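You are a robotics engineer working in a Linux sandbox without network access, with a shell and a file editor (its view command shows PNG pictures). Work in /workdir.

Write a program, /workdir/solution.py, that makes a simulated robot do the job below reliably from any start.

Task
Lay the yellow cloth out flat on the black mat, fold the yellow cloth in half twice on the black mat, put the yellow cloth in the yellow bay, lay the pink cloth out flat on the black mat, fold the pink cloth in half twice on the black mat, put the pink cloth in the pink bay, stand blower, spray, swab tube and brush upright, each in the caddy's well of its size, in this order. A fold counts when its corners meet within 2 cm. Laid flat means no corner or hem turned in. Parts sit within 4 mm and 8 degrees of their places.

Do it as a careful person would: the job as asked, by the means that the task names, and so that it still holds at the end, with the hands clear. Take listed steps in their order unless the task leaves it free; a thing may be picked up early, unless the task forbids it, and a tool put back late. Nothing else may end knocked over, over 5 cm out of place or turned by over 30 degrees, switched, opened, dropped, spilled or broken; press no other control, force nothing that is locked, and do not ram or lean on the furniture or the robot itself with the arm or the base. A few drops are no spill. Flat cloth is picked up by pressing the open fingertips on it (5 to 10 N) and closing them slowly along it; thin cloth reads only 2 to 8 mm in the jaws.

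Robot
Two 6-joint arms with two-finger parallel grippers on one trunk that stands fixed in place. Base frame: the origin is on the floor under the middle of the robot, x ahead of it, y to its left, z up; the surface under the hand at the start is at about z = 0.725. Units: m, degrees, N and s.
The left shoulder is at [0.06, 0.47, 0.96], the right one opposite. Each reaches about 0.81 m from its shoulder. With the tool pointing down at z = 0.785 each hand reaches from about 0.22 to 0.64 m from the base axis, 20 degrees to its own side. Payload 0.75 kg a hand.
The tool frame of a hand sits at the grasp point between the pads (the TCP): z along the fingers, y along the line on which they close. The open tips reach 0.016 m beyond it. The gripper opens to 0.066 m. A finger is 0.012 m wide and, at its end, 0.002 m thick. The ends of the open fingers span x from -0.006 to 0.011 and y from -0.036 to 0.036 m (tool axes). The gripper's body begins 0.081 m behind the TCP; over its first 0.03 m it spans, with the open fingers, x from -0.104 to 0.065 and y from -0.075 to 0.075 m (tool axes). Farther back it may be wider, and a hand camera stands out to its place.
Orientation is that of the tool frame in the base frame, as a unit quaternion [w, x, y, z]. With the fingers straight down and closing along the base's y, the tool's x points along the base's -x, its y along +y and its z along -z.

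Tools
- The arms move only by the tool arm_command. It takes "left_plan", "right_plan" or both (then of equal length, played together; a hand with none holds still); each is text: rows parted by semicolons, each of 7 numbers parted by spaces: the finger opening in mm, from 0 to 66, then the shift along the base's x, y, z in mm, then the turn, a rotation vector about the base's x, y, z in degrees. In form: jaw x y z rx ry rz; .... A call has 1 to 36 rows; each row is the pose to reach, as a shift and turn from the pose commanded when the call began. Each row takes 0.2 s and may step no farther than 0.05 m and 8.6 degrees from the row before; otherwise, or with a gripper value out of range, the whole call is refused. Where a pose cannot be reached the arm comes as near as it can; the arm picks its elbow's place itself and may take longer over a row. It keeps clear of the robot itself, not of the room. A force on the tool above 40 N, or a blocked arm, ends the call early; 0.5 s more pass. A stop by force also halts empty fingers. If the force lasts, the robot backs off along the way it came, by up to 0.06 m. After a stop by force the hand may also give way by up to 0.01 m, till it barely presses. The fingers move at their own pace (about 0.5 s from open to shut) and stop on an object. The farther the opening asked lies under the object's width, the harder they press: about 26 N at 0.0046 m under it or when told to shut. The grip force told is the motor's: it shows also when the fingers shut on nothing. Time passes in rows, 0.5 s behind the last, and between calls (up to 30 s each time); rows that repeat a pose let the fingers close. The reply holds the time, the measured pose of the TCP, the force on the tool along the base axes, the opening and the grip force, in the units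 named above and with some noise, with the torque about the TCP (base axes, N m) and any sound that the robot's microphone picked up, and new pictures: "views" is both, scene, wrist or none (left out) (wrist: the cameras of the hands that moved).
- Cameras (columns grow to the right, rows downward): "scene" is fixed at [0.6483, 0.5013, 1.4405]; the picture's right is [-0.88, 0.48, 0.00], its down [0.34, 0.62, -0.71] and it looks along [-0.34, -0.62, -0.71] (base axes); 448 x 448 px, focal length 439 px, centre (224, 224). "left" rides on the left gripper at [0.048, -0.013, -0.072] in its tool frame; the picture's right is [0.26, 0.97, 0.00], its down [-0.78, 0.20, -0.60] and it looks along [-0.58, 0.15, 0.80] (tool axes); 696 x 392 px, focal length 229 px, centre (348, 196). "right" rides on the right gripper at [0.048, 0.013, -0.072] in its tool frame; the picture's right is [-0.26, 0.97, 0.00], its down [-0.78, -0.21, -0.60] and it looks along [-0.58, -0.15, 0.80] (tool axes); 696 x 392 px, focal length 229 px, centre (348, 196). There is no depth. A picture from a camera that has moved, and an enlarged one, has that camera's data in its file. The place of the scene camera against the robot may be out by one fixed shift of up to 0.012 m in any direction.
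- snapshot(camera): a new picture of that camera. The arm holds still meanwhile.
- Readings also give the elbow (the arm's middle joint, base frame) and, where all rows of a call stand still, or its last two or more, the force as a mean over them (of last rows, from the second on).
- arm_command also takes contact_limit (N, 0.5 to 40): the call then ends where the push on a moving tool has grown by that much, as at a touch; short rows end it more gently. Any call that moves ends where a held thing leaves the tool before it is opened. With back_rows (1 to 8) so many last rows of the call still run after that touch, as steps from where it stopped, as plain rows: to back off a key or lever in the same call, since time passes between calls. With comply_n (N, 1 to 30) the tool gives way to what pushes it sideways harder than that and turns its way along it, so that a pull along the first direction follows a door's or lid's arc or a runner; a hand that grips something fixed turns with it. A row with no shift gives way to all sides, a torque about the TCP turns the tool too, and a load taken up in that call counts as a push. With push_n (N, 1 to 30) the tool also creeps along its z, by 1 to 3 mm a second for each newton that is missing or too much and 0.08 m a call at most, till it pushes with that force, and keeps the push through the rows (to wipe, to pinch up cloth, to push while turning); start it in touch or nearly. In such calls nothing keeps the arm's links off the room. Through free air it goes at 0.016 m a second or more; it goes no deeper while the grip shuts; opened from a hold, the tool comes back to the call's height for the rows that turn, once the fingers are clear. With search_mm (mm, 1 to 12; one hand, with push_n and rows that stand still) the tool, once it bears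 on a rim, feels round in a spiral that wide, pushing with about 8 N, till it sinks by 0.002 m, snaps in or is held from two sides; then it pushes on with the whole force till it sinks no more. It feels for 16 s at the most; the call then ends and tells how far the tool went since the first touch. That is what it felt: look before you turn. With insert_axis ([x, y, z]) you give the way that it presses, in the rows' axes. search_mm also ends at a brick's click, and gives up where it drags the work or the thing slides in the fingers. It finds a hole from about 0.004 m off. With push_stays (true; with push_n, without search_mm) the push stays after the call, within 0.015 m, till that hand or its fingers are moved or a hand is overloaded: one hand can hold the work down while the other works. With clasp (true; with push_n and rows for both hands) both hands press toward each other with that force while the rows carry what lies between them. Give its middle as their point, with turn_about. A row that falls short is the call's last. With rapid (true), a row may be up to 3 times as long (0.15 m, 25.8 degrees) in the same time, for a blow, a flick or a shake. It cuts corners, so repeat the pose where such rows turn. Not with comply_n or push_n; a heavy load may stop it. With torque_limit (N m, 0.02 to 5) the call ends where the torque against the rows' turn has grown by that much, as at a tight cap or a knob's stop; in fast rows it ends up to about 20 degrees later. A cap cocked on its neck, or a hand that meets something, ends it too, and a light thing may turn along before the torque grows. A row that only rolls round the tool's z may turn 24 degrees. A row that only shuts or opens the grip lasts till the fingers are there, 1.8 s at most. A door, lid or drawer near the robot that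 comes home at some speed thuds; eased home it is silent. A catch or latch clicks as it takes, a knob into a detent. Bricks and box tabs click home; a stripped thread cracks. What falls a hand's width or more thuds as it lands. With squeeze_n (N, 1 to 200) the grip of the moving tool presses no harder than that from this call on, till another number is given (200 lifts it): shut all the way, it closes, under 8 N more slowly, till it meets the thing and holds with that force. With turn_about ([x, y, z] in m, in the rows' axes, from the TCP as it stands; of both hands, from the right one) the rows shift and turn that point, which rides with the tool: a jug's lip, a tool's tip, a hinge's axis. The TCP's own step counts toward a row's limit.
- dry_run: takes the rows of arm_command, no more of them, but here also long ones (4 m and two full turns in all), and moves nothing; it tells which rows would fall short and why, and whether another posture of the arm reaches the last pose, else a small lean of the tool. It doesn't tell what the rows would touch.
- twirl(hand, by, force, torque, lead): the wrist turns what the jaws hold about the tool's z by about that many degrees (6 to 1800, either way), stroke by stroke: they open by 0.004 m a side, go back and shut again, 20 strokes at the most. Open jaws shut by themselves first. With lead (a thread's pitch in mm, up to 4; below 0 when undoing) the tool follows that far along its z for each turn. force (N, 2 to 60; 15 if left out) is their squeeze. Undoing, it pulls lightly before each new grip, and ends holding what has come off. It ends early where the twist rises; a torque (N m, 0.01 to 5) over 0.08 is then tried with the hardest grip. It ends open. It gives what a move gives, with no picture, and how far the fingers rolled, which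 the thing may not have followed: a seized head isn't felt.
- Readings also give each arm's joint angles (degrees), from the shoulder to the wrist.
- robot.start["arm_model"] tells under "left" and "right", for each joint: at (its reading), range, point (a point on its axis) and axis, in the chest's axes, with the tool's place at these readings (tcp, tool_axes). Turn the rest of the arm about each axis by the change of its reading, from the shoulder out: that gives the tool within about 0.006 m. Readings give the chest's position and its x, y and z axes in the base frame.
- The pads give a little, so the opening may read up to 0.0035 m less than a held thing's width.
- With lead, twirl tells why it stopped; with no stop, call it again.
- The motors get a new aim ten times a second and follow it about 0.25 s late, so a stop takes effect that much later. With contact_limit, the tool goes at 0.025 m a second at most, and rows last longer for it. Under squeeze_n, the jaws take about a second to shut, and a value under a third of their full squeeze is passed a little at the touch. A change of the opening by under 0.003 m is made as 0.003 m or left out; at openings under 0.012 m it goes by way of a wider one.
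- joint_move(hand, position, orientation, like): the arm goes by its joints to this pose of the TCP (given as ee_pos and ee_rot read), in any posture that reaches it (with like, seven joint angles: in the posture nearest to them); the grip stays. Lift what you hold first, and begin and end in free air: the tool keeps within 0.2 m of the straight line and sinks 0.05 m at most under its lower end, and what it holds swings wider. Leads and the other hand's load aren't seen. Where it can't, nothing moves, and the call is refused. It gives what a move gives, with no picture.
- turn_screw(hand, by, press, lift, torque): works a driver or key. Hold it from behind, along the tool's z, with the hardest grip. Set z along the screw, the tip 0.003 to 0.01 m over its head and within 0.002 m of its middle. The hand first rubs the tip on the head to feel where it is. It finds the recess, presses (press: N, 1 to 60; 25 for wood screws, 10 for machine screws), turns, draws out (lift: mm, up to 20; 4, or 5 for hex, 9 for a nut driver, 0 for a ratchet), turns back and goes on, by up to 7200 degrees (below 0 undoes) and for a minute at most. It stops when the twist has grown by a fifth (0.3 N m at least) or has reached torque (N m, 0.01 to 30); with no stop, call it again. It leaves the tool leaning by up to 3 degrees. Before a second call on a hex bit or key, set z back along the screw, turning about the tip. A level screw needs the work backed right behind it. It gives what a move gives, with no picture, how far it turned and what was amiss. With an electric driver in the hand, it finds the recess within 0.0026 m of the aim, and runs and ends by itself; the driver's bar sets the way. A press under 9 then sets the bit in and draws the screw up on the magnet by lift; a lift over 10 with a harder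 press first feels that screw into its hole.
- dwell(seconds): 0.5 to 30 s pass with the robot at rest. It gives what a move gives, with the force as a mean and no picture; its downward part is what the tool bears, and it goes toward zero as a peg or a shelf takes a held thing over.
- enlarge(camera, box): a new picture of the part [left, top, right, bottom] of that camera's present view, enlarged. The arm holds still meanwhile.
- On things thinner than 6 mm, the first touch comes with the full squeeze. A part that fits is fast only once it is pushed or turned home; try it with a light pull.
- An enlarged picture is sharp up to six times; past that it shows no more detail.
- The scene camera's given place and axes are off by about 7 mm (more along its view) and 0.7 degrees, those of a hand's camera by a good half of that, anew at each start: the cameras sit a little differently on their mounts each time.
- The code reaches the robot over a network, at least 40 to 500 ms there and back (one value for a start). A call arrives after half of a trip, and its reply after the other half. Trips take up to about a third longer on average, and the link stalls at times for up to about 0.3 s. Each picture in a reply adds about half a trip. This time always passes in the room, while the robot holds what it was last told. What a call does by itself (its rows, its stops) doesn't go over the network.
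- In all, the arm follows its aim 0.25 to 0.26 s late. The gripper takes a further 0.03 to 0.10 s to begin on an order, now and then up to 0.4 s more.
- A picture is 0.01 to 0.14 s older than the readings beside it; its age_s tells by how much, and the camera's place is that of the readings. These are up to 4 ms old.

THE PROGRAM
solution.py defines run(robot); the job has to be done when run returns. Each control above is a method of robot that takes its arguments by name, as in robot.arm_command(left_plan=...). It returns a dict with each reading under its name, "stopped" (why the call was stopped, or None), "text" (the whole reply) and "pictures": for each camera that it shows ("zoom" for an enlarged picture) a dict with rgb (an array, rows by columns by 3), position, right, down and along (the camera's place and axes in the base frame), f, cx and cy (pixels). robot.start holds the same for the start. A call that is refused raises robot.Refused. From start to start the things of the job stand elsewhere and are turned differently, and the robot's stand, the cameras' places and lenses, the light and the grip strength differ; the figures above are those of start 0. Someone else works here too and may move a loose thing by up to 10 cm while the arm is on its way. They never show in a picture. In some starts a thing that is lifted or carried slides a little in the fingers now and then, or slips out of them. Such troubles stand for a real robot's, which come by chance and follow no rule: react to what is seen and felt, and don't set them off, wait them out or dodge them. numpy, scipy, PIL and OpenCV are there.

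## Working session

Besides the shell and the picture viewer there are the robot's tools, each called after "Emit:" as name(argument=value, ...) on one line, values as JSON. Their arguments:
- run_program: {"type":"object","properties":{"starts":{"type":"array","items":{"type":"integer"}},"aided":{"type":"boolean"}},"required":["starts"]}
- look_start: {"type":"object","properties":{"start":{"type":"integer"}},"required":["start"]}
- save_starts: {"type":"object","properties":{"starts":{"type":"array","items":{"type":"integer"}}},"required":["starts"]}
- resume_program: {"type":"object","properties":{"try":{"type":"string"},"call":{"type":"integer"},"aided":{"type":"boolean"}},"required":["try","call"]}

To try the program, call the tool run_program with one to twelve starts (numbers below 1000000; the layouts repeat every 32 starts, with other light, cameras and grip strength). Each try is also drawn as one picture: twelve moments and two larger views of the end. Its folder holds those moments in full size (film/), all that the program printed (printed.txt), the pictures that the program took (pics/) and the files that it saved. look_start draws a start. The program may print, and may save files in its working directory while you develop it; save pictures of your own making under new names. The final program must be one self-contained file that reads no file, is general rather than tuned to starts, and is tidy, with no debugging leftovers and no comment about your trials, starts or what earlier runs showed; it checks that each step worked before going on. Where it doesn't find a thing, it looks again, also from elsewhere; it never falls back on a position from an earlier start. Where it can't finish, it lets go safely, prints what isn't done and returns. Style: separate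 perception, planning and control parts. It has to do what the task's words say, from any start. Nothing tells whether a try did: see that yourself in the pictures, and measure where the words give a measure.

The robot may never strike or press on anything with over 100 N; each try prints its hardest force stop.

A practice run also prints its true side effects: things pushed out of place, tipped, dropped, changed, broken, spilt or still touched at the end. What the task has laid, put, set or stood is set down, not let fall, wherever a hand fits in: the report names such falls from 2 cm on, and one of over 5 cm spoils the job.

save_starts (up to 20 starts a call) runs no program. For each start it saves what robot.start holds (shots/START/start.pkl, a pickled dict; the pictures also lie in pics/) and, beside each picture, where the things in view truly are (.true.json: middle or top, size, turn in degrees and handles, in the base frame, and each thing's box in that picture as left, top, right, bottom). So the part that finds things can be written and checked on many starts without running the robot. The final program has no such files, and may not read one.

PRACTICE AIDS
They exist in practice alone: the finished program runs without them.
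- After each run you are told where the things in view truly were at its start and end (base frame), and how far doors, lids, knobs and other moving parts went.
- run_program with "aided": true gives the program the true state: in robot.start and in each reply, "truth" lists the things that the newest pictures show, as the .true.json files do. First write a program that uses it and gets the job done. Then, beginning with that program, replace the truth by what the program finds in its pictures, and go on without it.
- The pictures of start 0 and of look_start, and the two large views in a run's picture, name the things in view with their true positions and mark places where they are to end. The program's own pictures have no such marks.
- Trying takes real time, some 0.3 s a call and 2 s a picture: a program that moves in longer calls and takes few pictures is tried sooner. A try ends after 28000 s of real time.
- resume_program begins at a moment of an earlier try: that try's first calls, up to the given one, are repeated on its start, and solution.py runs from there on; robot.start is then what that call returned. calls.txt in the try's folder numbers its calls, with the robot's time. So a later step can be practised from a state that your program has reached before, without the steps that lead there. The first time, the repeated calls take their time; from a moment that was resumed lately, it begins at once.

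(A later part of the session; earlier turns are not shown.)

```bash
cd /workdir && cat src/e_job2.py
```

```text
# --------------------------------------------------------------------------------------
# The job: one cloth
# --------------------------------------------------------------------------------------
class ClothJob:
    """Lays one cloth flat, folds it twice and puts it in its bay, looking after each move."""

    MOVES = 24

    def __init__(self, rig, colour):
        self.rig, self.colour = rig, colour
        self.table = Table(rig.kinematics, rig.calibration.place("mat"), rig.calibration.place("caddy"), np.zeros((0, 2)))
        self.bay = self.table.caddy.apply(at_height(BAY_CENTRES[colour], 0.0))[:2]
        self.history, self.expected = History(), None

    def silhouette(self, view, grid, colour):
        return cloth_silhouette(view, colour, grid, barred=over_caddy(self.table.caddy, grid.points(0.0), 0.003))

    def places_to_look(self):
        """Where the cloth should be, then where the scene camera shows it, then all over the table."""
        if self.expected is not None:
            yield self.expected
        self.rig.rest(*HANDS)
        shape = self.silhouette(self.rig.look("scene"), Grid(np.array([0.15, -0.6]), np.array([0.8, 0.55]), 0.002), self.colour)
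        if shape:
            yield shape.centre
        yield from (self.table.on_mat(0.0, y) for y in (0.0, 0.25, 0.45))

    def find(self, cover=0.16):
        """The cloth's silhouette, from a viewpoint that shows all of it."""
        for centre in self.places_to_look():
            best = None
            for attempt in range(3):
                hand = "left" if centre[1] > (0.08 if attempt < 2 else -0.05) else "right"
                view, grid = self.rig.survey(hand, centre, cover + 0.02 * attempt, 0.07)
                shape = self.silhouette(view, grid, self.colour)
                if shape is None:
                    break
                shape.view = view  #dbg
                best = min(best or shape, shape, key=lambda found: found.hidden)
                if shape.hidden < 0.015:
                    break
                dbg("hidden", shape.hidden); draw(shape, view, "hidden")  #dbg
                centre = (shape.rim.min(axis=0) + shape.rim.max(axis=0)) / 2
            if best:
                other = self.silhouette(view, grid, next(colour for colour in BAY_CENTRES if colour != self.colour))
                self.table.other_cloth = other.rim if other else self.table.other_cloth
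                self.expected = best.centre
                report(self, best)  #dbg
                return best
        raise Unfinished(f"the {self.colour} cloth was not found")

    def lies_flat(self, quad):
        square = np.all(np.abs(quad.lengths - CLOTH_SIDE) < 0.013) and quad.skew < 0.02
        dbg("quad", mm(quad.lengths), "dent bulge blunt skew margin", mm([quad.dent, quad.bulge, quad.blunt, quad.skew, quad.margin_on(self.table.mat, MAT_SIZE)]))  #dbg
        return square and quad.dent < 0.009 and quad.blunt < 0.012 and quad.margin_on(self.table.mat, MAT_SIZE) > 0

    def lay_flat(self):
        """Spreads the cloth by ever better corners till it lies flat on the mat."""
        best_area, idle = 0.0, 0
        for _ in range(self.MOVES):
            shape = self.find()
            if self.lies_flat(Quad(shape)):
                return Quad(shape)
            best_area, idle = (shape.area, 0) if shape.area > best_area + 0.003 else (best_area, idle + 1)
            stuck = idle > 3 and shape.area < 0.8 * CLOTH_SIDE ** 2
            spread = None if stuck else plan_spread(self.table, shape, self.history)
            if spread:
                show(shape, "spread", spread.grasps, spread.handles)  #dbg
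                self.spread(spread)
                continue
            drag = plan_drag(self.table, shape, self.history)
            if drag is None:
                raise Unfinished(f"the {self.colour} cloth is out of reach")
            show(shape, "drag", {drag.hand: drag.grasp}, {drag.hand: drag.handle})  #dbg
            self.drag(drag)
            best_area, idle = 0.0, 0
        raise Unfinished(f"the {self.colour} cloth could not be laid flat")

    def take(self, grasps, handles):
        """Takes hold and lifts a little. If a hand is empty, lets go again and notes where."""
        rig = self.rig
        if len(rig.take(grasps)) == len(grasps):
            rig.shift({hand: 0.025 * UP for hand in grasps}, speed=0.08)
            state(rig, grasps, "lifted")  #dbg
        empty = [hand for hand in grasps if hand not in rig.holding(grasps) or rig.jaw[hand] > 0]
        if empty:
            dbg("MISSED", empty)  #dbg
            self.history.missed += [handles[hand].point for hand in empty]
            rig.let_go(grasps)
        return not empty

    def set_down(self, hands):
        """After a move was cut short: lowers whatever the hands hold on to the table."""
        rig = self.rig
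        dbg("SET DOWN")  #dbg
        ends = {hand: rig.pose(hand) for hand in hands}
        aside = at_height(self.table.on_mat(0.0, 0.05) - np.mean([pose.tip[:2] for pose in ends.values()], axis=0), 0.0)
        for height in (max(0.82, *(pose.tip[2] for pose in ends.values())), MAT_Z + 0.035):
            rig.follow({hand: leaning_into_reach(rig.kinematics[hand], tip_pose(at_height(pose.tip + aside, height), pose.R))
                        for hand, pose in ends.items()}, speed=0.12)
        rig.let_go(hands)
        self.history, self.expected = History(), self.table.on_mat(0.0, 0.05)

    def drag(self, plan):
        rig, hand = self.rig, plan.hand
        if not self.take({hand: plan.grasp}, {hand: plan.handle}):
            return
        if rig.pursue({hand: plan.rise}, pause=2) or rig.pursue({hand: plan.lay}):
            return self.set_down([hand])
        rig.let_go([hand])
        start, end = plan.rise[-1].tip[:2], plan.lay[-1].tip[:2]
        self.history = History(unit(start - end), [end] * int(plan.handle.merit > 0.9))
        self.expected = end + 0.15 * self.history.trail

    def tauten(self, span, now):
        """Draws the hands apart till the cloth between them is taut. Gives its length."""
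        rig, now = self.rig, now.copy()
        length = span_state({hand: rig.pose(hand) for hand in HANDS})[4]
        for step in range(10):
            now[4] += 0.022
            stop = rig.follow(span.paths([now]), speed=0.07, pause=1)
            before, length = length, span_state({hand: rig.pose(hand) for hand in HANDS})[4]
            pull = (rig.force("right") - rig.force("left"))[:2] @ direction(now[3])
            dbg("tauten", mm([now[4], length, length - before]), round(pull, 1))  #dbg
            if stop or pull > 16 or step and length - before < 0.01 or length > 0.35:
                break
        return length

    def spread(self, plan):
        rig, span = self.rig, plan.span
        if not self.take(plan.grasps, plan.handles):
            return
        now = span_state({hand: rig.pose(hand) for hand in HANDS})
        hanging = hanging_state(self.table, now[4])
        if rig.pursue(span.paths(between(now, hanging, 3))):
            return self.set_down(HANDS)
        length = self.tauten(span, hanging) - 0.004
        neat = plan.by_hem and 0.17 < length < 0.245
        start, *lay = (mat_lay if neat else outward_lay)(self.table, length)
        state(rig, HANDS, "taut neat %s" % neat)  #dbg
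        if (rig.pursue(span.paths(between([*hanging[:4], length, 0.0], start, 3)), pause=3)
                or rig.pursue(span.paths(lay), speed=0.15, pause=1)):
            return self.set_down(HANDS)
        state(rig, HANDS, "laid")  #dbg
        ends = [rig.pose(hand).tip[:2] for hand in HANDS if plan.handles[hand].merit > 0.9]
        if neat:
            self.sweep_off(span, lay[-1])
        else:
            rig.let_go(HANDS)
        self.history = History(unit(start[:2] - lay[-1][:2]), ends, doubled=length > 0.29)
        self.expected = lay[-1][:2] + 0.115 * self.history.trail

    def sweep_off(self, span, now):
        """Opens the hands a little and goes on, so that the trailing fingers lay down what was held."""
        onward = np.array([*left_of(direction(now[3])), 0.0, 0.0, 0.0, 0.0])
        self.rig.grip({hand: 18.0 for hand in HANDS})
        self.rig.follow(span.paths([now + 0.03 * onward + [0, 0, 0.002, 0, 0, 0],
                                    now + 0.04 * onward + [0, 0, 0.05, 0, 0.03, -now[5]]]), speed=0.08)
        self.rig.withdraw(HANDS)

    def fold_lengthwise(self, sheet):
        """Lifts the cloth by the middles of its side hems and trails it on to the mat, doubled."""
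        rig = self.rig
        plan = plan_first_fold(self.table, sheet, self.bay)
        if plan is None:
            return None
        grasps, span, end = plan
        show(sheet.shape, "fold1", grasps)  #dbg
        if len(rig.take(grasps)) < 2:
            rig.let_go(HANDS)
            return None
        rise, lay = first_fold_states(span_state({hand: rig.pose(hand) for hand in HANDS}), end)
        if rig.pursue(span.paths(rise), speed=0.1, pause=2) or rig.pursue(span.paths(lay), speed=0.1, pause=1):
            self.set_down(HANDS)
            return None
        state(rig, HANDS, "laid")  #dbg
        self.sweep_off(span, lay[-1])
        self.expected = lay[-1][:2] + [0.055, 0.0]
        strip = Quad(self.find(0.14))
        dbg("strip", mm(strip.lengths), "dent bulge blunt skew margin", mm([strip.dent, strip.bulge, strip.blunt, strip.skew, strip.margin_on(self.table.mat, MAT_SIZE)]))  #dbg
        show(strip.shape, "strip", {}); checkpoint(self, "strip")  #dbg
        return strip

    def fold_across(self, strip):
        """Turns the strip's right half over on to its left half."""
        rig, hand = self.rig, "right"
        arm, along = rig.kinematics[hand], unit(strip.middle_of(2) - strip.middle_of(0))
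        grasp = next(iter(scoops(arm, at_height(strip.middle_of(0), MAT_Z), strip.inward(0))), None)
        if grasp is None:
            return None
        if not rig.take({hand: grasp}):
            rig.let_go([hand])
            return None
        arc, sweep = second_fold_paths(arm, grasp, rig.pose(hand).tip[:2], strip.middle_of(2) - 0.018 * along)
        if rig.pursue({hand: arc}, speed=0.1, pause=1):
            self.set_down([hand])
            return None
        rig.settle([hand], 0.003, 2)
        state(rig, [hand], "laid")  #dbg
        rig.grip({hand: 18.0})
        rig.follow({hand: sweep}, speed=0.08)
        self.expected = strip.centre + 0.06 * along
        packet = Quad(self.find(0.1))
        dbg("packet", mm(packet.lengths), "dent bulge blunt skew margin", mm([packet.dent, packet.bulge, packet.blunt, packet.skew, packet.margin_on(self.table.mat, MAT_SIZE)]))  #dbg
        show(packet.shape, "packet", {}); checkpoint(self, "packet")  #dbg
        return packet

    def stow(self, packet):
        """Draws the folded cloth by its fold, low over the caddy's wall, into its bay."""
        rig, hand = self.rig, "right"
        arm = rig.kinematics[hand]
        grasp = next(iter(scoops(arm, at_height(packet.middle_of(0), MAT_Z), packet.inward(0), 42.0, 12.0)), None)
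        if grasp is None or not rig.take({hand: grasp}):
            rig.let_go([hand])
            return False
        way, sweep = stowing_paths(arm, grasp, rig.pose(hand).tip[:2], self.bay, self.table.caddy)
        if rig.pursue({hand: way}, speed=0.08, pause=1):
            self.set_down([hand])
            return False
        rig.settle([hand], 0.003, 2)
        state(rig, [hand], "laid")  #dbg
        rig.grip({hand: 22.0})
        rig.follow({hand: sweep}, speed=0.06)
        view, grid = rig.survey(hand, self.bay, 0.085, 0.02, (0.3,))
        dimg("bay", grid.sample(view, view.rgb, 0.735)[0]); dsave("bay", (view, grid, dict(_ST["truth"]))); spread_of(self.colour); checkpoint(self, "bay")  #dbg
        return True

    def do(self):
        _ST["cloth"] = self.colour  #dbg
        for _ in range(3):
            sheet = self.lay_flat()
            checkpoint(self, "flat")  #dbg
            strip = self.fold_lengthwise(sheet)
            packet = strip and self.fold_across(strip)
            if packet and self.stow(packet):
                return
        raise Unfinished(f"the {self.colour} cloth could not be folded and put in its bay")
```

```bash
cd /workdir && cat src/c_planning2.py
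```

```text
# --------------------------------------------------------------------------------------
# Planning: taking hold of cloth
# --------------------------------------------------------------------------------------
SIDES = {"left": 1, "right": -1}


def tilted(pose, toward, degrees):
    """The pose with its fingertips kept in place and pointing more toward a direction."""
    return tip_pose(pose.tip, turn(-np.radians(degrees) * at_height(left_of(toward), 0.0)) @ pose.R)


def leaning_into_reach(arm, pose):
    """The pose with its fingertips kept in place, leaning outward as far as it takes."""
    for lean in range(0, 70, 2):
        leaning = tilted(pose, direction(radial(arm, pose.tip)), lean)
        if arm.inverse(leaning)[1] > 0.016:
            break
    return leaning


def rolled(arm, pose, toward, degrees):
    """The pose tilted by up to so many degrees, as far as the wrist stays well bent and off the trunk."""
    for tilt in np.linspace(0, degrees, 9)[1:] if degrees else ():
        if arm.inverse(tilted(pose, toward, tilt))[0][4] < np.radians(15) or arm.off_trunk(tilted(pose, toward, tilt)) < 0.001:
            return tilted(pose, toward, tilt - degrees / 8)
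    return tilted(pose, toward, degrees)


def can_follow(arm, poses):
    """Whether the arm reaches all the poses, one after the other without unwinding a joint."""
    angles = np.array([arm.inverse(pose)[0] for pose in poses])
    return all(arm.reaches(pose, 0.008) for pose in poses) and np.abs(np.diff(angles, axis=0)).max() < np.radians(100)


def between(start, end, count):
    """So many even steps from one list of numbers to another, without the start."""
    return list(np.linspace(np.asarray(start, float), np.asarray(end, float), count + 1)[1:])


@dataclass
class Grasp:
    """The open fingertips press on at `pose`; the tool goes by `drift` while they shut."""

    pose: Pose
    yaw: float
    opening: float
    drift: np.ndarray
    force: float
    cost: float

    @property
    def shut(self):
        return self.pose.shifted(self.drift)

    @property
    def fingertips(self):
        return self.pose.tip[:2] + np.outer([-1, 1], self.pose.R[:2, 1]) * self.opening / 2000


def grasps_at(arm, tip, closing, opening, tilt, drift, force, cost=0.0):
    """The ways to set both fingertips down round `tip`, closing along a direction."""
    found = []
    for yaw in heading(closing) + np.array([90, -90]):
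        twist = abs(wrap(yaw - radial(arm, tip)))
        poses = ((lean, tilted(tip_pose(tip, tool_axes(yaw, lean if twist < 100 else -0.7 * lean)), closing, tilt))
                 for lean in range(0, 41, 4))
        poses = ((lean, pose) for lean, pose in poses if arm.reaches(pose) and arm.reaches(pose.shifted(drift + 0.04 * UP)))
        found += [Grasp(pose, yaw, opening, drift, force, cost + (lean / 40) ** 2 + (twist / 150) ** 2)
                  for lean, pose in itertools.islice(poses, 0, 7, 3)]
    return sorted(found, key=lambda grasp: grasp.cost)


def scoops(arm, edge, inward, opening=36.0, tilt=8.0, cost=0.0):
    """Grasps of all the layers at an edge: the outer fingertip comes down beside it and
    pushes it up against the inner one."""
    middle = edge + at_height((opening / 2000 - 0.006) * inward, opening / 2000 * np.sin(np.radians(tilt)))
    return grasps_at(arm, middle, inward, opening, tilt, at_height(0.01 * inward, edge[2] - middle[2]), 6.0, cost)


def pinches(arm, middle, closing, opening=40.0, cost=0.0):
    """Grasps of the top layer alone: both fingertips press on it and raise a ridge."""
    return grasps_at(arm, middle, closing, opening, 0.0, np.zeros(3), 8.0, cost)


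@dataclass
class Span:
    """Two hands that hold the ends of a line. A state of it is: x, y and z of its middle,
    its heading from right to left, its length, and the fingers' roll toward its right."""

    arms: dict
    twists: dict

    def poses(self, state):
        x, y, z, bearing, length, roll = state
        along = direction(bearing)
        for pitch in range(0, 41, 6):
            poses = {}
            for hand, side in SIDES.items():
                axes = tool_axes(bearing + self.twists[hand], pitch, heading(-side * along))
                pose = tip_pose(np.array([x, y, z]) + at_height(side * length / 2 * along, 0.0), axes)
                poses[hand] = leaning_into_reach(self.arms[hand], rolled(self.arms[hand], pose, -left_of(along), roll))
            if hands_gap(*poses.values()) > 0.015:
                break
        return poses

    def paths(self, states):
        poses = [self.poses(state) for state in states]
        return {hand: [pair[hand] for pair in poses] for hand in HANDS}

    def can_follow(self, grasps, states):
        paths = self.paths(states)
        return (all(can_follow(self.arms[hand], [grasps[hand].shut] + paths[hand]) for hand in HANDS)
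                and all(hands_gap(*pair) > 0.005 for pair in zip(*paths.values())))


def span_state(poses):
    """The state of the line between the fingertips at these poses."""
    across = (poses["left"].tip - poses["right"].tip)[:2]
    return np.array([*(poses["left"].tip + poses["right"].tip) / 2, 90 + wrap(heading(across) - 90), norm(across), 0.0])


def grasp_pairs(options):
    """Pairs of grasps that keep the hands clear of each other, the handiest first."""
    for pair in sorted(itertools.product(options["left"], options["right"]), key=lambda pair: pair[0].cost + pair[1].cost):
        if all(hands_gap(*(grasp.pose.shifted(share * grasp.drift) for grasp in pair)) > 0.01 for share in (0, 1)):
            yield dict(zip(HANDS, pair))


# --------------------------------------------------------------------------------------
# Planning: opening a crumpled cloth
# --------------------------------------------------------------------------------------
@dataclass
class Table:
    """What the cloth's plans need to know of the place of work."""

    arms: dict
    mat: Pose
    caddy: Pose
    other_cloth: np.ndarray

    def surface(self, place):
        on_mat = np.all(np.abs(self.mat.inverse().apply(at_height(place, 0.0))[:2]) < MAT_SIZE / 2)
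        return at_height(place, MAT_Z if on_mat else TABLE_Z)

    def is_clear(self, grasp):
        """Whether the fingertips keep off the caddy and the other cloth."""
        for tip in grasp.fingertips:
            if over_caddy(self.caddy, tip, 0.015) or (np.linalg.norm(self.other_cloth - tip, axis=1) < 0.012).any():
                return False
        return True

    def on_mat(self, x, y):
        """A place given from the mat's middle along its sides."""
        return self.mat.apply([x, y, 0.0])[:2]

    @property
    def lane(self):
        """The y of the free lane, between both arms, in which a cloth is opened."""
        ahead = self.other_cloth[self.other_cloth[:, 1] > self.mat.p[1], 1]
        return float(np.clip(ahead.min(initial=1.0) - 0.17, self.mat.p[1] + 0.04, 0.0))


@dataclass
class Handle:
    """A place on a cloth's rim by which it may be taken."""

    point: np.ndarray
    inward: np.ndarray
    merit: float
    corner: Corner = None

    @property
    def is_square(self):
        return self.corner is not None and abs(self.corner.angle - 90) < 22 and self.corner.crookedness < 0.002


@dataclass
class History:
    """What the last moves tell of a cloth: which way it trailed, where true corners were let
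    go, whether it may lie double, and where a grasp came up empty."""

    trail: np.ndarray = None
    released: list = field(default_factory=list)
    doubled: bool = False
    missed: list = field(default_factory=list)


def find_handles(shape, history):
    """The corners of the silhouette, by how likely each is a corner of the cloth, and plain
    places on its outer rim between them. What hung lowest, and so trailed, is a corner."""
    handles = []
    for corner in shape.corners:
        merit = 0.7 * np.exp(-((corner.angle - 90) / 25) ** 2 - (corner.crookedness / 0.003) ** 2) + 0.1
        if history.trail is not None:
            merit += 0.8 * np.exp((corner.point @ history.trail - shape.extent(history.trail)[1]) / 0.05)
        merit += 0.5 * any(norm(corner.point - place) < 0.04 for place in history.released)
        square = corner.crookedness < 0.003
        handles.append(Handle(corner.point, corner.inward if square else shape.inward(corner.index), merit, corner))
    hull = cv2.convexHull((1000 * shape.rim).astype(np.float32))
    for index in range(0, len(shape.rim), 25):
        point = shape.rim[index]
        if cv2.pointPolygonTest(hull, tuple(1000 * point), True) < 5 and all(norm(point - h.point) > 0.02 for h in handles):
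            handles.append(Handle(point, shape.inward(index), 0.0))
    for handle in handles:
        handle.merit -= 0.3 * sum(norm(handle.point - place) < 0.03 for place in history.missed)
    return handles


def handle_grasps(table, hand, shape, handle, history):
    """Grasps close to a handle, from any side."""
    top_only = history.doubled != (sum(norm(handle.point - place) < 0.03 for place in history.missed) % 2 == 1)
    target, found = handle.point + (0.032 if top_only else 0.023) * handle.inward, []
    for swing in (0, -45, 45, -75, 75):
        closing, awkward = direction(heading(handle.inward) + swing), ((abs(swing) - 45 * handle.is_square) / 60) ** 2
        first, last = shape.section(target, closing, 0.07)
        if top_only and last - first > 0.05 and first > -0.045:
            found += pinches(table.arms[hand], table.surface(target + (first + 0.025) * closing), closing, 36.0)
        elif not top_only and -0.035 < first < 0:
            found += scoops(table.arms[hand], table.surface(target + first * closing), closing, cost=awkward)
    return [grasp for grasp in found if table.is_clear(grasp)]


def hem_direction(handle, other):
    """The direction of the straight hem that leads from a square corner toward another, or None."""
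    if not handle.is_square:
        return None
    hem = max((handle.corner.ahead, handle.corner.behind), key=lambda way: way @ (other.point - handle.point))
    return hem if hem @ unit(other.point - handle.point) > 0.85 else None


@dataclass
class Spread:
    """A plan to take a cloth by two places, draw it taut and lay it out."""

    handles: dict
    grasps: dict
    span: Span
    by_hem: bool


def hanging_state(table, length):
    return np.array([0.36, table.lane, MAT_Z + 0.3, 90.0, length, 0.0])


def outward_lay(table, length):
    """Trails the cloth out away from the robot, which leaves its lowest corners handy."""
    start = np.array([max(table.on_mat(-0.165, 0)[0], 0.27), table.lane, MAT_Z + 0.28, 90.0, length, 0.0])
    return [start] + between(start, [start[0] + 0.335, table.lane, MAT_Z + 0.022, 90.0, length, 0.0], 6)


def mat_lay(table, length):
    """Trails a cloth that hangs from one hem in toward the robot, square on the mat. Its lower
    hem touches down while the hands already move, so that it stays behind."""
    bearing = heading(table.mat.R[:, 1])
    ways = [[*table.on_mat(x, 0.008 + 0.04 * x), MAT_Z + z, bearing, length, roll]
            for x, z, roll in ((0.18, 0.31, 0), (0.165, 0.262, 0), (0.115, 0.236, 0), (-0.115, 0.016, 25))]
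    return [np.array(way) for way in ways[:-1]] + between(*ways[-2:], 6)


def hem_grasps(table, hand, shape, handle, hem):
    """Grasps across a hem, as near to its end as it lies straight."""
    inward = left_of(hem) * np.sign(left_of(hem) @ handle.inward)
    for run in (0.017, 0.024, 0.031, 0.038):
        inside = handle.point + run * hem + 0.02 * inward
        first, _ = shape.section(inside, inward, 0.04)
        if first < -0.014:
            return [grasp for grasp in scoops(table.arms[hand], table.surface(inside + first * inward), inward) if table.is_clear(grasp)]
    return []


def hem_spread(table, shape, handles, history):
    """A spread by the two ends of one hem, or None."""
    hems = {hand: hem_direction(handles[hand], handles[other]) for hand, other in zip(HANDS, HANDS[::-1])}
    if history.doubled or any(hem is None for hem in hems.values()):
        return None
    options = {hand: hem_grasps(table, hand, shape, handles[hand], hem) for hand, hem in hems.items()}
    for grasps in itertools.islice(grasp_pairs(options), 4):
        span = Span(table.arms, {hand: grasps[hand].yaw - heading(-side * hems[hand]) for hand, side in SIDES.items()})
        state = span_state({hand: grasp.shut for hand, grasp in grasps.items()})
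        rise = between(state, hanging_state(table, state[4]), 3)
        if all(span.can_follow(grasps, rise + lay(table, 0.215)) for lay in (outward_lay, mat_lay)):
            return Spread(handles, grasps, span, True)
    return None


def rough_spread(table, shape, handles, history):
    options = {hand: handle_grasps(table, hand, shape, handles[hand], history) for hand in HANDS}
    for grasps in itertools.islice(grasp_pairs(options), 4):
        state = span_state({hand: grasp.shut for hand, grasp in grasps.items()})
        span = Span(table.arms, {hand: grasp.yaw - state[3] for hand, grasp in grasps.items()})
        if span.can_follow(grasps, between(state, hanging_state(table, state[4]), 3) + outward_lay(table, state[4])):
            return Spread(handles, grasps, span, False)
    return None


def pair_merit(shape, one, other):
    """Best are two likely corners a side's length apart, with all the cloth on one side of them."""
    length = norm(one.point - other.point)
    offsets = (shape.rim - one.point) @ left_of(unit(other.point - one.point))
    beyond = min(offsets.max(), -offsets.min())
    return one.merit + other.merit - 8 * max(0.0, 0.23 - length) - 20 * max(0.0, length - 0.275) - 12 * beyond


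def near_hem(shape):
    """The ends of the side toward the robot, if the cloth lies nearly open and that side is whole."""
    quad = Quad(shape)
    if shape.area < 0.7 * CLOTH_SIDE ** 2 or abs(quad.lengths[3] - CLOTH_SIDE) > 0.02:
        return []
    corners = [Corner(quad.corners[k], unit(quad.sides[k]), -unit(quad.sides[k - 1]), 0.0, 0) for k in (3, 0)]
    return [{hand: Handle(corner.point, corner.inward, 1.0, corner) for hand, corner in zip(HANDS, corners)}]


def handle_pairs(shape, history):
    """Places for both hands, the most promising first."""
    pairs = [(pair_merit(shape, *pair), sorted(pair, key=lambda handle: -handle.point[1]))
             for pair in itertools.combinations(find_handles(shape, history), 2) if norm(pair[0].point - pair[1].point) > 0.15]
    return [dict(zip(HANDS, order)) for merit, pair in sorted(pairs, key=lambda entry: -entry[0])[:12] if merit > 0.6
            for order in [pair, pair[::-1]][:1 + (abs(unit(pair[0].point - pair[1].point)[1]) < 0.5)]]


def plan_spread(table, shape, history):
    """The most promising spread that the arms can do, by a hem if they can, or None."""
    pairs = handle_pairs(shape, history)
    tries = [(hem_spread, handles) for handles in pairs[:6] + near_hem(shape)] + [(rough_spread, handles) for handles in pairs]
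    for planner, handles in tries:
        plan = planner(table, shape, handles, history)
        if plan:
            dbg("spread merit", [round(float(h.merit), 2) for h in handles.values()], "hem", plan.by_hem)  #dbg
            return plan
    return None


@dataclass
class Drag:
    """A plan to hang a cloth from one hand and trail it out across the lane."""

    hand: str
    handle: Handle
    grasp: Grasp
    rise: list
    lay: list


def drag_by(table, hand, handle, grasp):
    arm, side = table.arms[hand], SIDES[hand]
    start = np.array([max(table.on_mat(-0.13, 0)[0], 0.30), table.lane - side * 0.21, MAT_Z + 0.35])
    end = np.array([start[0] + 0.14, table.lane + side * 0.18, MAT_Z + 0.022])
    first = radial(arm, grasp.shut.tip) + wrap(grasp.yaw - radial(arm, grasp.shut.tip))
    outward = radial(arm, (start + end) / 2)
    untwisted = wrap(first + heading(start - end) - heading(handle.inward) - outward)
    top = at_height(0.6 * grasp.shut.tip + 0.4 * start, start[2])
    for limit in (120, 80, 40):
        yaw = outward + np.clip(untwisted, -limit, limit)
        halfway = [*top, (first + yaw) / 2]
        rise, lay = ([leaning_into_reach(arm, tip_pose(way[:3], tool_axes(way[3]))) for way in ways] for ways in (
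            between([*grasp.shut.tip, first], halfway, 3) + between(halfway, [*start, yaw], 3),
            between([*start, yaw], [*end, yaw], 6)))
        if can_follow(arm, [grasp.shut] + rise + lay):
            return Drag(hand, handle, grasp, rise, lay)
    return None


def plan_drag(table, shape, history):
    """A drag by the likeliest corner that a hand can get, or None."""
    handles = sorted(find_handles(shape, history), key=lambda handle: -handle.merit - 3 * norm(handle.point - shape.centre))
    for handle in handles:
        options = [(hand, grasp) for hand in HANDS for grasp in handle_grasps(table, hand, shape, handle, history)]
        for hand, grasp in sorted(options, key=lambda option: option[1].cost)[:5]:
            plan = drag_by(table, hand, handle, grasp)
            if plan:
                return plan
    return None


# --------------------------------------------------------------------------------------
# Planning: folding and stowing
# --------------------------------------------------------------------------------------
def first_fold_states(now, end):
    """From the pinch up, out, and in again low to `end`, the fold's place and heading."""
    length, outward = now[4], -left_of(direction(end[2]))
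    up = now + [0, 0, 0.145, 0, 0.008, 0]
    start = np.array([*(end[:2] + 0.15 * outward), MAT_Z + 0.135, end[2], length + 0.008, 0.0])
    return between(now, up, 3) + between(up, start, 3), between(start, [*end[:2], MAT_Z + 0.014, end[2], length, 25.0], 6)


def plan_first_fold(table, sheet, bay):
    """Pinches at the middles of the side hems, and a place for the fold in line with the bay."""
    options = {hand: pinches(table.arms[hand], at_height(sheet.middle_of(side) + 0.021 * sheet.inward(side), MAT_Z),
                             unit(sheet.sides[side])) for hand, side in (("left", 2), ("right", 0))}
    in_line = table.mat.inverse().apply(at_height(bay, 0.0))[0] - 0.055
    for grasps in itertools.islice(grasp_pairs(options), 4):
        now = span_state({hand: grasp.shut for hand, grasp in grasps.items()})
        span = Span(table.arms, {hand: grasp.yaw - now[3] for hand, grasp in grasps.items()})
        for x in np.arange(np.clip(in_line, -0.11, -0.02), -0.12, -0.01):
            end = np.array([*table.on_mat(x, -0.005), heading(table.mat.R[:, 1])])
            if span.can_follow(grasps, sum(first_fold_states(now, end), [])):
                return grasps, span, end
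    return None


def held_pose(arm, place, z, yaw, toward, tilt):
    return leaning_into_reach(arm, rolled(arm, tip_pose(at_height(place, z), tool_axes(yaw)), toward, tilt))


def second_fold_paths(arm, grasp, start, end):
    """The arc that turns the held edge over, and the sweep that lays it down."""
    along = unit(end - start)
    arc = [held_pose(arm, start + share * (end - start), MAT_Z + z, grasp.yaw, along, tilt) for share, z, tilt in (
        (0.08, 0.03, 8), (0.25, 0.07, 4), (0.5, 0.1, 0), (0.75, 0.07, 0), (0.92, 0.035, 0), (1.0, 0.018, 0))]
    return arc, [held_pose(arm, end + run * along, MAT_Z + z, grasp.yaw, along, 0) for run, z in ((0.035, 0.02), (0.043, 0.07))]


def stowing_paths(arm, grasp, start, bay, caddy):
    """The way of the held fold: over to the bay's line, over the wall and down at the bay's far
    side, the hand turning with the way; and the sweep that lays the fold down."""
    back = caddy.R[:2, 1]
    wall, end = bay + 0.09 * back, bay - 0.047 * back
    run, aside = (start - wall) @ back, (start - wall) - (start - wall) @ back * back
    shares = np.linspace(1, 0, 7)[1:]
    places = [wall + share * run * back + aside * np.sin(share * np.pi / 2) ** 3 for share in shares] + [bay + 0.03 * back, end + 0.008 * back, end]
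    heights = [*np.interp(shares, (0, 0.3, 1), (0.052, 0.045, 0.012)), 0.05, 0.044, 0.022]
    trailing = [unit(before - place) for before, place in zip([start] + places, places)]
    twist = wrap(grasp.yaw - heading(grasp.drift))
    way = [held_pose(arm, place, MAT_Z + z, heading(unit(trail + back)) + twist, back, 12) for place, z, trail in zip(places, heights, trailing)]
    return way, [held_pose(arm, end - run * back, MAT_Z + z, heading(back) + twist, back, tilt)
                 for run, z, tilt in ((0.015, 0.026, 8), (0.03, 0.038, 4), (0.03, 0.09, 0))]
```

```bash
cd /workdir && cat src/d_control.py src/e_job.py src/c_planning.py
```

```text
# --------------------------------------------------------------------------------------
# Control: the arms and the cameras
# --------------------------------------------------------------------------------------
ROW_TIME = 0.2
JOINT_LAG = np.radians([0.12, 0.6, 0.3, 0.0, 0.0, 0.0])
TRIM_LIMIT = np.array([0.025] * 3 + [0.06] * 3)
STIFFNESS = 1400.0


class Unfinished(Exception):
    """A step of the job cannot be done."""


class Rig:
    """Moves the hands to calibrated poses. It keeps track of the commanded pose, since the
    robot's rows count from there, and trims away what the soft joints lag behind it."""

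    def __init__(self, robot):
        self.robot, self.reading = robot, robot.start
        chest = np.array(robot.start["chest position"])
        self.kinematics = {hand: Kinematics(robot.start["arm_model"][hand], chest) for hand in HANDS}
        self.calibration = Calibration(self.kinematics, robot.start)
        self.commanded = {hand: read_pose(self.reading, hand) for hand in HANDS}
        self.aim = {hand: self.pose(hand) for hand in HANDS}
        self.trim = {hand: np.zeros(6) for hand in HANDS}
        self.leaning = {hand: np.zeros(6) for hand in HANDS}
        self.adrift = set()
        self.samples = {hand: View(robot.start["pictures"][hand], hand, self.calibration, robot.start) for hand in HANDS}
        self.jaw = {hand: min(1000 * self.reading[hand + "_width"], FULL_OPEN) for hand in HANDS}

    def pose(self, hand):
        """Where the tool truly is."""
        return self.calibration.correction(hand, joint_angles(self.reading, hand)) @ read_pose(self.reading, hand)

    def width(self, hand):
        return self.reading[hand + "_width"]

    def force(self, hand):
        return np.array(self.reading.get(hand + "_mean force", self.reading[hand + "_ft_force"]))

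    def joints_for(self, hand, pose):
        return self.kinematics[hand].inverse(self.calibration.as_read(hand, pose))[0]

    def command_for(self, hand, pose):
        """The command that leads the pose by what the joints' friction will hold back."""
        arm, read = self.kinematics[hand], self.calibration.as_read(hand, pose)
        q = arm.inverse(read)[0]
        ahead = arm.forward(q + JOINT_LAG * self.leaning[hand]) @ arm.forward(q).inverse() @ read
        return Pose(ahead.p + self.trim[hand][:3], turn(self.trim[hand][3:]) @ ahead.R)

    def lean_into(self, hand, before, after):
        """Notes which way each joint last moves on the way between two poses."""
        share = max(0.0, 1 - 0.015 / max(norm(after.p - before.p), 0.002 * before.angle_to(after), 1e-6))
        change = self.joints_for(hand, after) - self.joints_for(hand, before.toward(after, share))
        self.leaning[hand] = np.clip(self.leaning[hand] + change / np.radians(0.2), -1, 1)

    def play(self, rows, **options):
        """Sends rows of (commanded pose, opening) for each hand. Gives why it stopped, if it did."""
        count = len(next(iter(rows.values())))
        for first in range(0, count, 36):
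            plans = {}
            for hand, part in rows.items():
                origin = self.commanded[hand]
                numbers = [(jaw, *(1000 * (pose.p - origin.p)), *np.degrees(turn_vector(pose.R @ origin.R.T)))
                           for pose, jaw in part[first:first + 36]]
                plans[hand + "_plan"] = "; ".join(" ".join(f"{v:.3f}" for v in row) for row in numbers)
            self.reading = self.robot.arm_command(**plans, **options)
            short = re.search(r"out of reach\D*(\d+)", self.reading["text"])
            last = first + int(short.group(1)) if short else min(first + 36, count)
            for hand, part in rows.items():
                self.commanded[hand], self.jaw[hand] = part[last - 1]
            if self.reading["stopped"] or short:
                dbg("STOP", self.reading["stopped"], self.reading["text"][:200].split("\ntime")[0])  #dbg
                for hand in rows:
                    self.aim[hand], self.trim[hand] = self.pose(hand), np.zeros(6)
                    if self.reading["stopped"] or hand + " hand out of reach" in self.reading["text"]:
                        self.commanded[hand] = read_pose(self.reading, hand)
                self.adrift |= set(rows) if short else set()
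                return self.reading["stopped"] or "out of reach"
        return None

    def follow(self, paths, speed=0.2, jaws=None, pause=0, **options):
        """Takes the hands together through their lists of poses, at `speed` at the most."""
        paths = {hand: path if isinstance(path, list) else [path] for hand, path in paths.items()}
        jaws = {**self.jaw, **(jaws or {})}
        marks, lengths = {hand: [self.commanded[hand]] for hand in paths}, [0.0]
        for goals in zip(*paths.values()):
            for hand, goal in zip(paths, goals):
                self.lean_into(hand, self.aim[hand], goal)
                self.aim[hand] = goal
            goals = {hand: self.command_for(hand, self.aim[hand]) for hand in paths}
            lengths.append(lengths[-1] + 1e-6 + max(
                max(norm(goal.p - marks[hand][-1].p) / min(speed * ROW_TIME, 0.048), marks[hand][-1].angle_to(goal) / 8.2)
                for hand, goal in goals.items()))
            for hand, goal in goals.items():
                marks[hand].append(goal)
        count = int(np.ceil(lengths[-1]))
        shares = np.interp(np.linspace(0, lengths[-1], count + 1)[1:], lengths, np.arange(len(lengths)))
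        legs = np.minimum(shares.astype(int), len(lengths) - 2)
        rows = {hand: [(poses[leg].toward(poses[leg + 1], share - leg), jaws[hand]) for leg, share in zip(legs, shares)]
                + [(poses[-1], jaws[hand])] * pause for hand, poses in marks.items()}
        return self.play(rows, **options)

    def recover(self, hand):
        """Gives a hand that fell short of a row, or whose wrist has flipped over, a known
        command again, in the posture that the plans assume."""
        if hand not in self.adrift and joint_angles(self.reading, hand)[4] > 0:
            return
        dbg("RECOVER", hand)  #dbg
        self.follow({hand: self.pose(hand).shifted(max(0.0, 0.87 - self.pose(hand).tip[2]) * UP)})
        like = np.insert(np.degrees(self.kinematics[hand].inverse(REST[hand])[0]), 2, 0.0)
        x, y, z, w = Rotation.from_matrix(REST[hand].R).as_quat()
        self.reading = self.robot.joint_move(hand=hand, position=REST[hand].p.tolist(), orientation=[w, x, y, z], like=like.tolist())
        self.commanded[hand], self.aim[hand], self.trim[hand] = read_pose(self.reading, hand), self.pose(hand), np.zeros(6)
        self.adrift.discard(hand)

    def travel(self, goals, over=0.84, **options):
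        """Takes empty hands to their goals: up to the height `over`, across by the joints,
        so that no wrist runs into its end, and down."""
        paths = {}
        for hand, goal in goals.items():
            self.recover(hand)
            start, end = (pose.shifted(max(0.0, over - pose.tip[2]) * UP) for pose in (self.aim[hand], goal))
            paths[hand] = joint_path(self.kinematics[hand], start, end) + [goal]
        return self.follow(paths, speed=0.24, **options)

    def miss(self, hand):
        """Shift and turn from where the tool is to where it was aimed."""
        pose, aim = self.pose(hand), self.aim[hand]
        return np.concatenate([aim.p - pose.p, turn_vector(aim.R @ pose.R.T)])

    def settle(self, hands, within=0.0015, tries=4, axes=(1, 1, 1)):
        """Trims the command till the tools rest at their aims. Gives whether they do."""
        weights = np.array([*axes, 1, 1, 1], float)
        for _ in range(tries):
            off = [hand for hand in hands if norm(self.miss(hand)[:3] * axes) > within
                   or norm(self.miss(hand)[3:]) > np.radians(1.5)]
            if not off:
                return True
            for hand in off:
                miss = weights * self.miss(hand)
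                self.lean_into(hand, self.aim[hand].shifted(-miss[:3]), self.aim[hand])
                self.trim[hand] = np.clip(self.trim[hand] + 0.6 * miss, -TRIM_LIMIT, TRIM_LIMIT)
            if self.follow({hand: self.aim[hand] for hand in off}, pause=1):
                return False
        return all(norm(self.miss(hand)[:3] * axes) <= within for hand in hands)

    def grip(self, jaws, rows=1, **options):
        """Changes the openings evenly over so many rows; the hands hold still."""
        return self.play({hand: [(self.commanded[hand], self.jaw[hand] + (jaw - self.jaw[hand]) * (k + 1) / rows)
                                 for k in range(rows)] for hand, jaw in jaws.items()}, **options)

    def press(self, forces, deepest=0.014):
        """Lowers the hands, which are just over the surface, till each bears on it with its force."""
        sunk = {hand: 0.0 for hand in forces}
        for _ in range(5):
            steps = {hand: np.clip((force - self.force(hand)[2]) / STIFFNESS, -0.004, deepest - sunk[hand])
                     for hand, force in forces.items()}
            steps = {hand: step for hand, step in steps.items() if abs(step) > 0.001}
            if not steps:
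                break
            for hand, step in steps.items():
                sunk[hand] += step
                self.aim[hand] = self.aim[hand].shifted(-step * UP)
            self.play({hand: [(self.commanded[hand].shifted(-step * UP), self.jaw[hand])] * 3 for hand, step in steps.items()})

    def shift(self, shifts, **options):
        return self.follow({hand: self.aim[hand].shifted(shift) for hand, shift in shifts.items()}, **options)

    def rest(self, *hands):
        self.travel({hand: REST[hand] for hand in hands}, over=0.87)

    def approach(self, grasps):
        """Brings the open fingertips just over their places. Gives whether they got there."""
        staging = {hand: grasp.pose.shifted(0.06 * UP) for hand, grasp in grasps.items()}
        if len(grasps) == 2:
            apart = room_to_turn(staging)
            staging = {hand: within_reach(self.kinematics[hand], pose.shifted(apart[hand])) for hand, pose in staging.items()}
        idle = {hand: REST[hand] for hand in HANDS if hand not in grasps}
        if self.travel({**staging, **idle}, over=0.81, jaws={hand: grasp.opening for hand, grasp in grasps.items()}):
            return False
        if self.follow({hand: [grasp.pose.shifted(height * UP) for height in (0.04, 0.022)] for hand, grasp in grasps.items()},
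                       speed=0.1, pause=1):
            return False
        self.settle(grasps, 0.002, 3)
        return True

    def take(self, grasps):
        """Presses the open fingertips on cloth and shuts them slowly. Gives the hands that hold it."""
        if not self.approach(grasps) or self.follow({h: g.pose.shifted(0.002 * UP) for h, g in grasps.items()}, speed=0.05, pause=2):
            return []
        self.press({hand: grasp.force for hand, grasp in grasps.items()})
        state(self, grasps, "pressed")  #dbg
        rows = {hand: [(self.commanded[hand].shifted((1 - share) * grasp.drift), share * grasp.opening)
                       for share in (0.8, 0.6, 0.4, 0.0, 0.0)] for hand, grasp in grasps.items()}
        if self.play(rows):
            self.grip({hand: 0.0 for hand in grasps})
        else:
            self.aim.update({hand: self.aim[hand].shifted(grasp.drift) for hand, grasp in grasps.items()})
        dbg("closing error", {h: (mm(self.pose(h).tip - g.shut.tip), mm(g.drift)) for h, g in grasps.items()})  #dbg
        state(self, grasps, "shut")  #dbg
        return self.holding(grasps)

    def holding(self, hands):
        return [hand for hand in hands if self.width(hand) > 0.0003]

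    def pursue(self, paths, **options):
        """Follows paths with cloth in the hands, also when it stirs in the fingers."""
        for _ in range(3):
            stop = self.follow(paths, **options)
            if not stop or "left" not in stop.replace("left hand", ""):
                break
            hand, path = next(iter(paths.items()))
            passed = np.argmin([norm(pose.p - self.aim[hand].p) for pose in path])
            paths = {hand: path[min(passed + 1, len(path) - 1):] for hand, path in paths.items()}
        return stop

    def let_go(self, hands, opening=36.0):
        """Opens the hands and takes them up and apart."""
        self.grip({hand: max(opening, self.jaw[hand]) for hand in hands})
        self.withdraw(hands)

    def withdraw(self, hands):
        poses = {hand: self.aim[hand].shifted(0.06 * UP) for hand in hands}
        apart = room_to_turn(poses) if len(poses) == 2 else {hand: np.zeros(3) for hand in hands}
        self.follow({hand: [within_reach(self.kinematics[hand], pose.shifted(share * apart[hand])) for share in (0, 1)]
                     for hand, pose in poses.items()}, speed=0.15)

    def look(self, camera, box=None):
        """A new view of a camera, or of the part `box` of its picture, enlarged."""
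        if box is None:
            picture = self.robot.snapshot(camera=camera)["pictures"][camera]
        else:
            picture = self.robot.enlarge(camera=camera, box=[int(v) for v in box])["pictures"]["zoom"]
        return View(picture, camera, self.calibration, self.reading)

    def face(self, hand, centre, cover, heights):
        """Has a hand's camera look down on a square of the table, with the other hand out of the way."""
        steps = np.linspace(-cover, cover, 7)
        points = np.array([at_height(centre + np.array(offset), MAT_Z) for offset in itertools.product(steps, steps)])
        pose = viewing_pose(self.kinematics[hand], self.samples[hand], points, heights)
        self.travel({**REST, hand: pose}, over=0.87, jaws={hand: FULL_OPEN}, pause=2)

    def survey(self, hand, centre, cover, margin, heights=(0.48, 0.42, 0.36, 0.30)):
        """An enlarged view of a square of the table, and a plan of it with a margin."""
        self.face(hand, centre, cover, heights)
        grid = Grid(centre - cover - margin, centre + cover + margin, 0.001)
        return self.look_at(hand, grid.points(MAT_Z)[::10, ::10].reshape(-1, 3)), grid

    def look_at(self, hand, points):
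        """An enlarged view of the part of a hand's picture that shows these points."""
        sample = self.samples[hand]
        pixels = sample.project(points, self.pose(hand) @ self.calibration.camera_in_tool(hand))[0]
        size = np.array(sample.rgb.shape[1::-1])
        low = np.clip(pixels.min(axis=0), 0, size - 40)
        return self.look(hand, [*low, *np.clip(pixels.max(axis=0), low + 40, size)])


# --------------------------------------------------------------------------------------
# The job: finding one's bearings
# --------------------------------------------------------------------------------------
LEAST_CONTRAST = {"mat": 0.13, "caddy": 0.065}


def rough_places(views):
    """Places of the mat and the caddy, from as many of the views as it takes, or None."""
    found = {}
    for view in views:
        for thing, least in LEAST_CONTRAST.items():
            contrast, place = search_place(view, thing)
            dbg(thing, contrast, place)  #dbg
            if contrast > found.get(thing, (least,))[0]:
                found[thing] = (contrast, place)
        if len(found) == 2:
            return {thing: place for thing, (_, place) in found.items()}
    return None


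def views_of_table(rig):
    """A view of the scene camera, then views of the right hand's from one place after another."""
    yield rig.look("scene")
    for spot in [(0.55, -0.25), (0.42, -0.2), (0.5, -0.05), (0.45, -0.4), (0.3, -0.25)]:
        pose = within_reach(rig.kinematics["right"], Pose(at_height(spot, 1.06), tool_axes(10, 15)))
        rig.follow({"right": pose}, jaws={"right": 0}, pause=1)
        yield rig.look("right")


def tour(rig, hand, target):
    """Views of a place from many poses of a hand."""
    views = []
    for pose in calibration_poses(rig.kinematics[hand], target):
        rig.follow({hand: pose}, jaws={hand: 0}, pause=1)
        views.append(rig.look(hand))
    rig.follow({hand: REST[hand]})
    return views


def calibrate(rig):
    """Fits both arms' errors and the places of mat and caddy to pictures from many poses."""
    rig.follow(REST, pause=1)
    places = rough_places(views_of_table(rig))
    for attempt in range(3):
        if places is None:
            break
        views = {hand: tour(rig, hand, (1 - share) * places["mat"][:2] + share * places["caddy"][:2])
                 for hand, share in (("right", 0.35), ("left", -0.15))}
        if fit_calibration(rig.calibration, views, places["mat"]):
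            rig.aim.update({hand: rig.pose(hand) for hand in HANDS})
            return
        rig.calibration.forget()
        places = rough_places(itertools.islice(views_of_table(rig), 1 + 2 * attempt, None))
    raise Unfinished("the mat and the caddy were not both found")


# --------------------------------------------------------------------------------------
# Planning: poses from which to look
# --------------------------------------------------------------------------------------
REST = {"left": Pose(np.array([0.37, 0.49, 1.04]), tool_axes(0)), "right": Pose(np.array([0.37, -0.53, 1.04]), tool_axes(0))}


def radial(arm, place):
    """Heading from the arm's shoulder to a place."""
    return heading(np.asarray(place)[:2] - arm.shoulder[:2])


def within_reach(arm, pose):
    """The pose, drawn toward the shoulder as far as it takes to reach it."""
    for _ in range(40):
        if arm.inverse(pose)[1] >= 0.015:
            break
        pose = pose.shifted(at_height(-0.01 * direction(radial(arm, pose.p)), 0.0))
    return pose


def joint_path(arm, start, end, count=8):
    """Poses on the way on which the joints turn evenly, never lower than its ends."""
    start, end = within_reach(arm, start), within_reach(arm, end)
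    first, last = arm.inverse(start)[0], arm.inverse(end)[0]
    poses = [arm.forward(first + share * (last - first)) for share in np.linspace(0, 1, count)]
    return [pose.shifted(max(0.0, min(start.tip[2], end.tip[2]) - pose.tip[2]) * UP) for pose in poses]


# The hand as balls (x, y, z in the tool frame, radius).
HAND_BALLS = np.array([(0, 0, -0.01, 0.03), (0, -0.025, -0.055, 0.03), (0, 0.025, -0.055, 0.03), (0, -0.05, -0.1, 0.035),
                       (0, 0.05, -0.1, 0.035), (-0.075, 0, -0.105, 0.038), (-0.03, 0, -0.11, 0.04), (0.04, 0, -0.09, 0.03),
                       (0, 0, -0.15, 0.045), (0, 0, -0.21, 0.045)])


def hands_gap(one, other):
    """The least distance between two hands at these poses."""
    apart = np.linalg.norm(one.apply(HAND_BALLS[:, :3])[:, None] - other.apply(HAND_BALLS[:, :3]), axis=2)
    return float((apart - HAND_BALLS[:, 3] - HAND_BALLS[:, 3:]).min())


def room_to_turn(poses):
    """Shifts that take two hands so far apart that each can turn freely."""
    across = at_height(poses["left"].p - poses["right"].p, 0.0)
    shift = max(0.0, 0.34 - norm(across)) / 2 * unit(across)
    return {"left": shift, "right": -shift}


def calibration_poses(arm, target):
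    """Poses that show the target with the arm's joints at well varied angles."""
    outward = radial(arm, target)
    table = [(0, 5, 0, 0.32), (40, 22, 90, 0.30), (-10, 25, 40, 0.20), (-50, 25, -30, 0.27), (-35, 25, -90, 0.31),
             (5, 22, -100, 0.21), (50, 12, -160, 0.27), (15, 28, 0, 0.33), (-30, 10, 150, 0.24)]
    poses = []
    for yaw, lean, toward, distance in table:
        axes = tool_axes(outward + yaw, lean, outward + toward)
        poses.append(within_reach(arm, Pose(at_height(target, TABLE_Z) - distance * axes[:, 2], axes)))
    return poses


def viewing_pose(arm, sample, points, heights=(0.48, 0.42, 0.36, 0.30)):
    """The pose whose camera sees most of the points past the open fingers, and most
    squarely from above. `sample` is any view of that camera with open fingers."""
    free, camera = sample.free(8), sample.calibration.camera_in_tool(sample.camera)
    free[:6] = free[-6:] = free[:, :6] = free[:, -6:] = False
    middle, size = points.mean(axis=0), np.array(free.shape[::-1]) - 1
    outward, found = radial(arm, middle), []
    sights = [np.append((np.array([column, row]) - sample.centre) / sample.f, 1.0)
              for column in (250, 300, 350, 400, 450) for row in (60, 90, 120, 160)]
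    for yaw, lean in itertools.product(range(-60, 61, 20), range(-10, 41, 10)):
        axes = tool_axes(outward + yaw, lean, outward)
        for sight, height in itertools.product(sights, heights):
            ray = unit(axes @ camera.R @ sight)
            if ray[2] < -0.6:
                eye = Pose(middle + ray * height / ray[2], axes @ camera.R)
                columns, rows = np.clip(sample.project(points, eye)[0], 0, size).astype(int).T
                merit = 4 * free[rows, columns].mean() - np.arccos(-ray[2]) - 0.001 * abs(yaw) - 0.2 * height
                found.append((merit, eye))
    for _, eye in sorted(found, key=lambda entry: -entry[0]):
        if arm.reaches(eye @ camera.inverse()):
            return eye @ camera.inverse()
    raise Unfinished("no pose was found from which to look")
```

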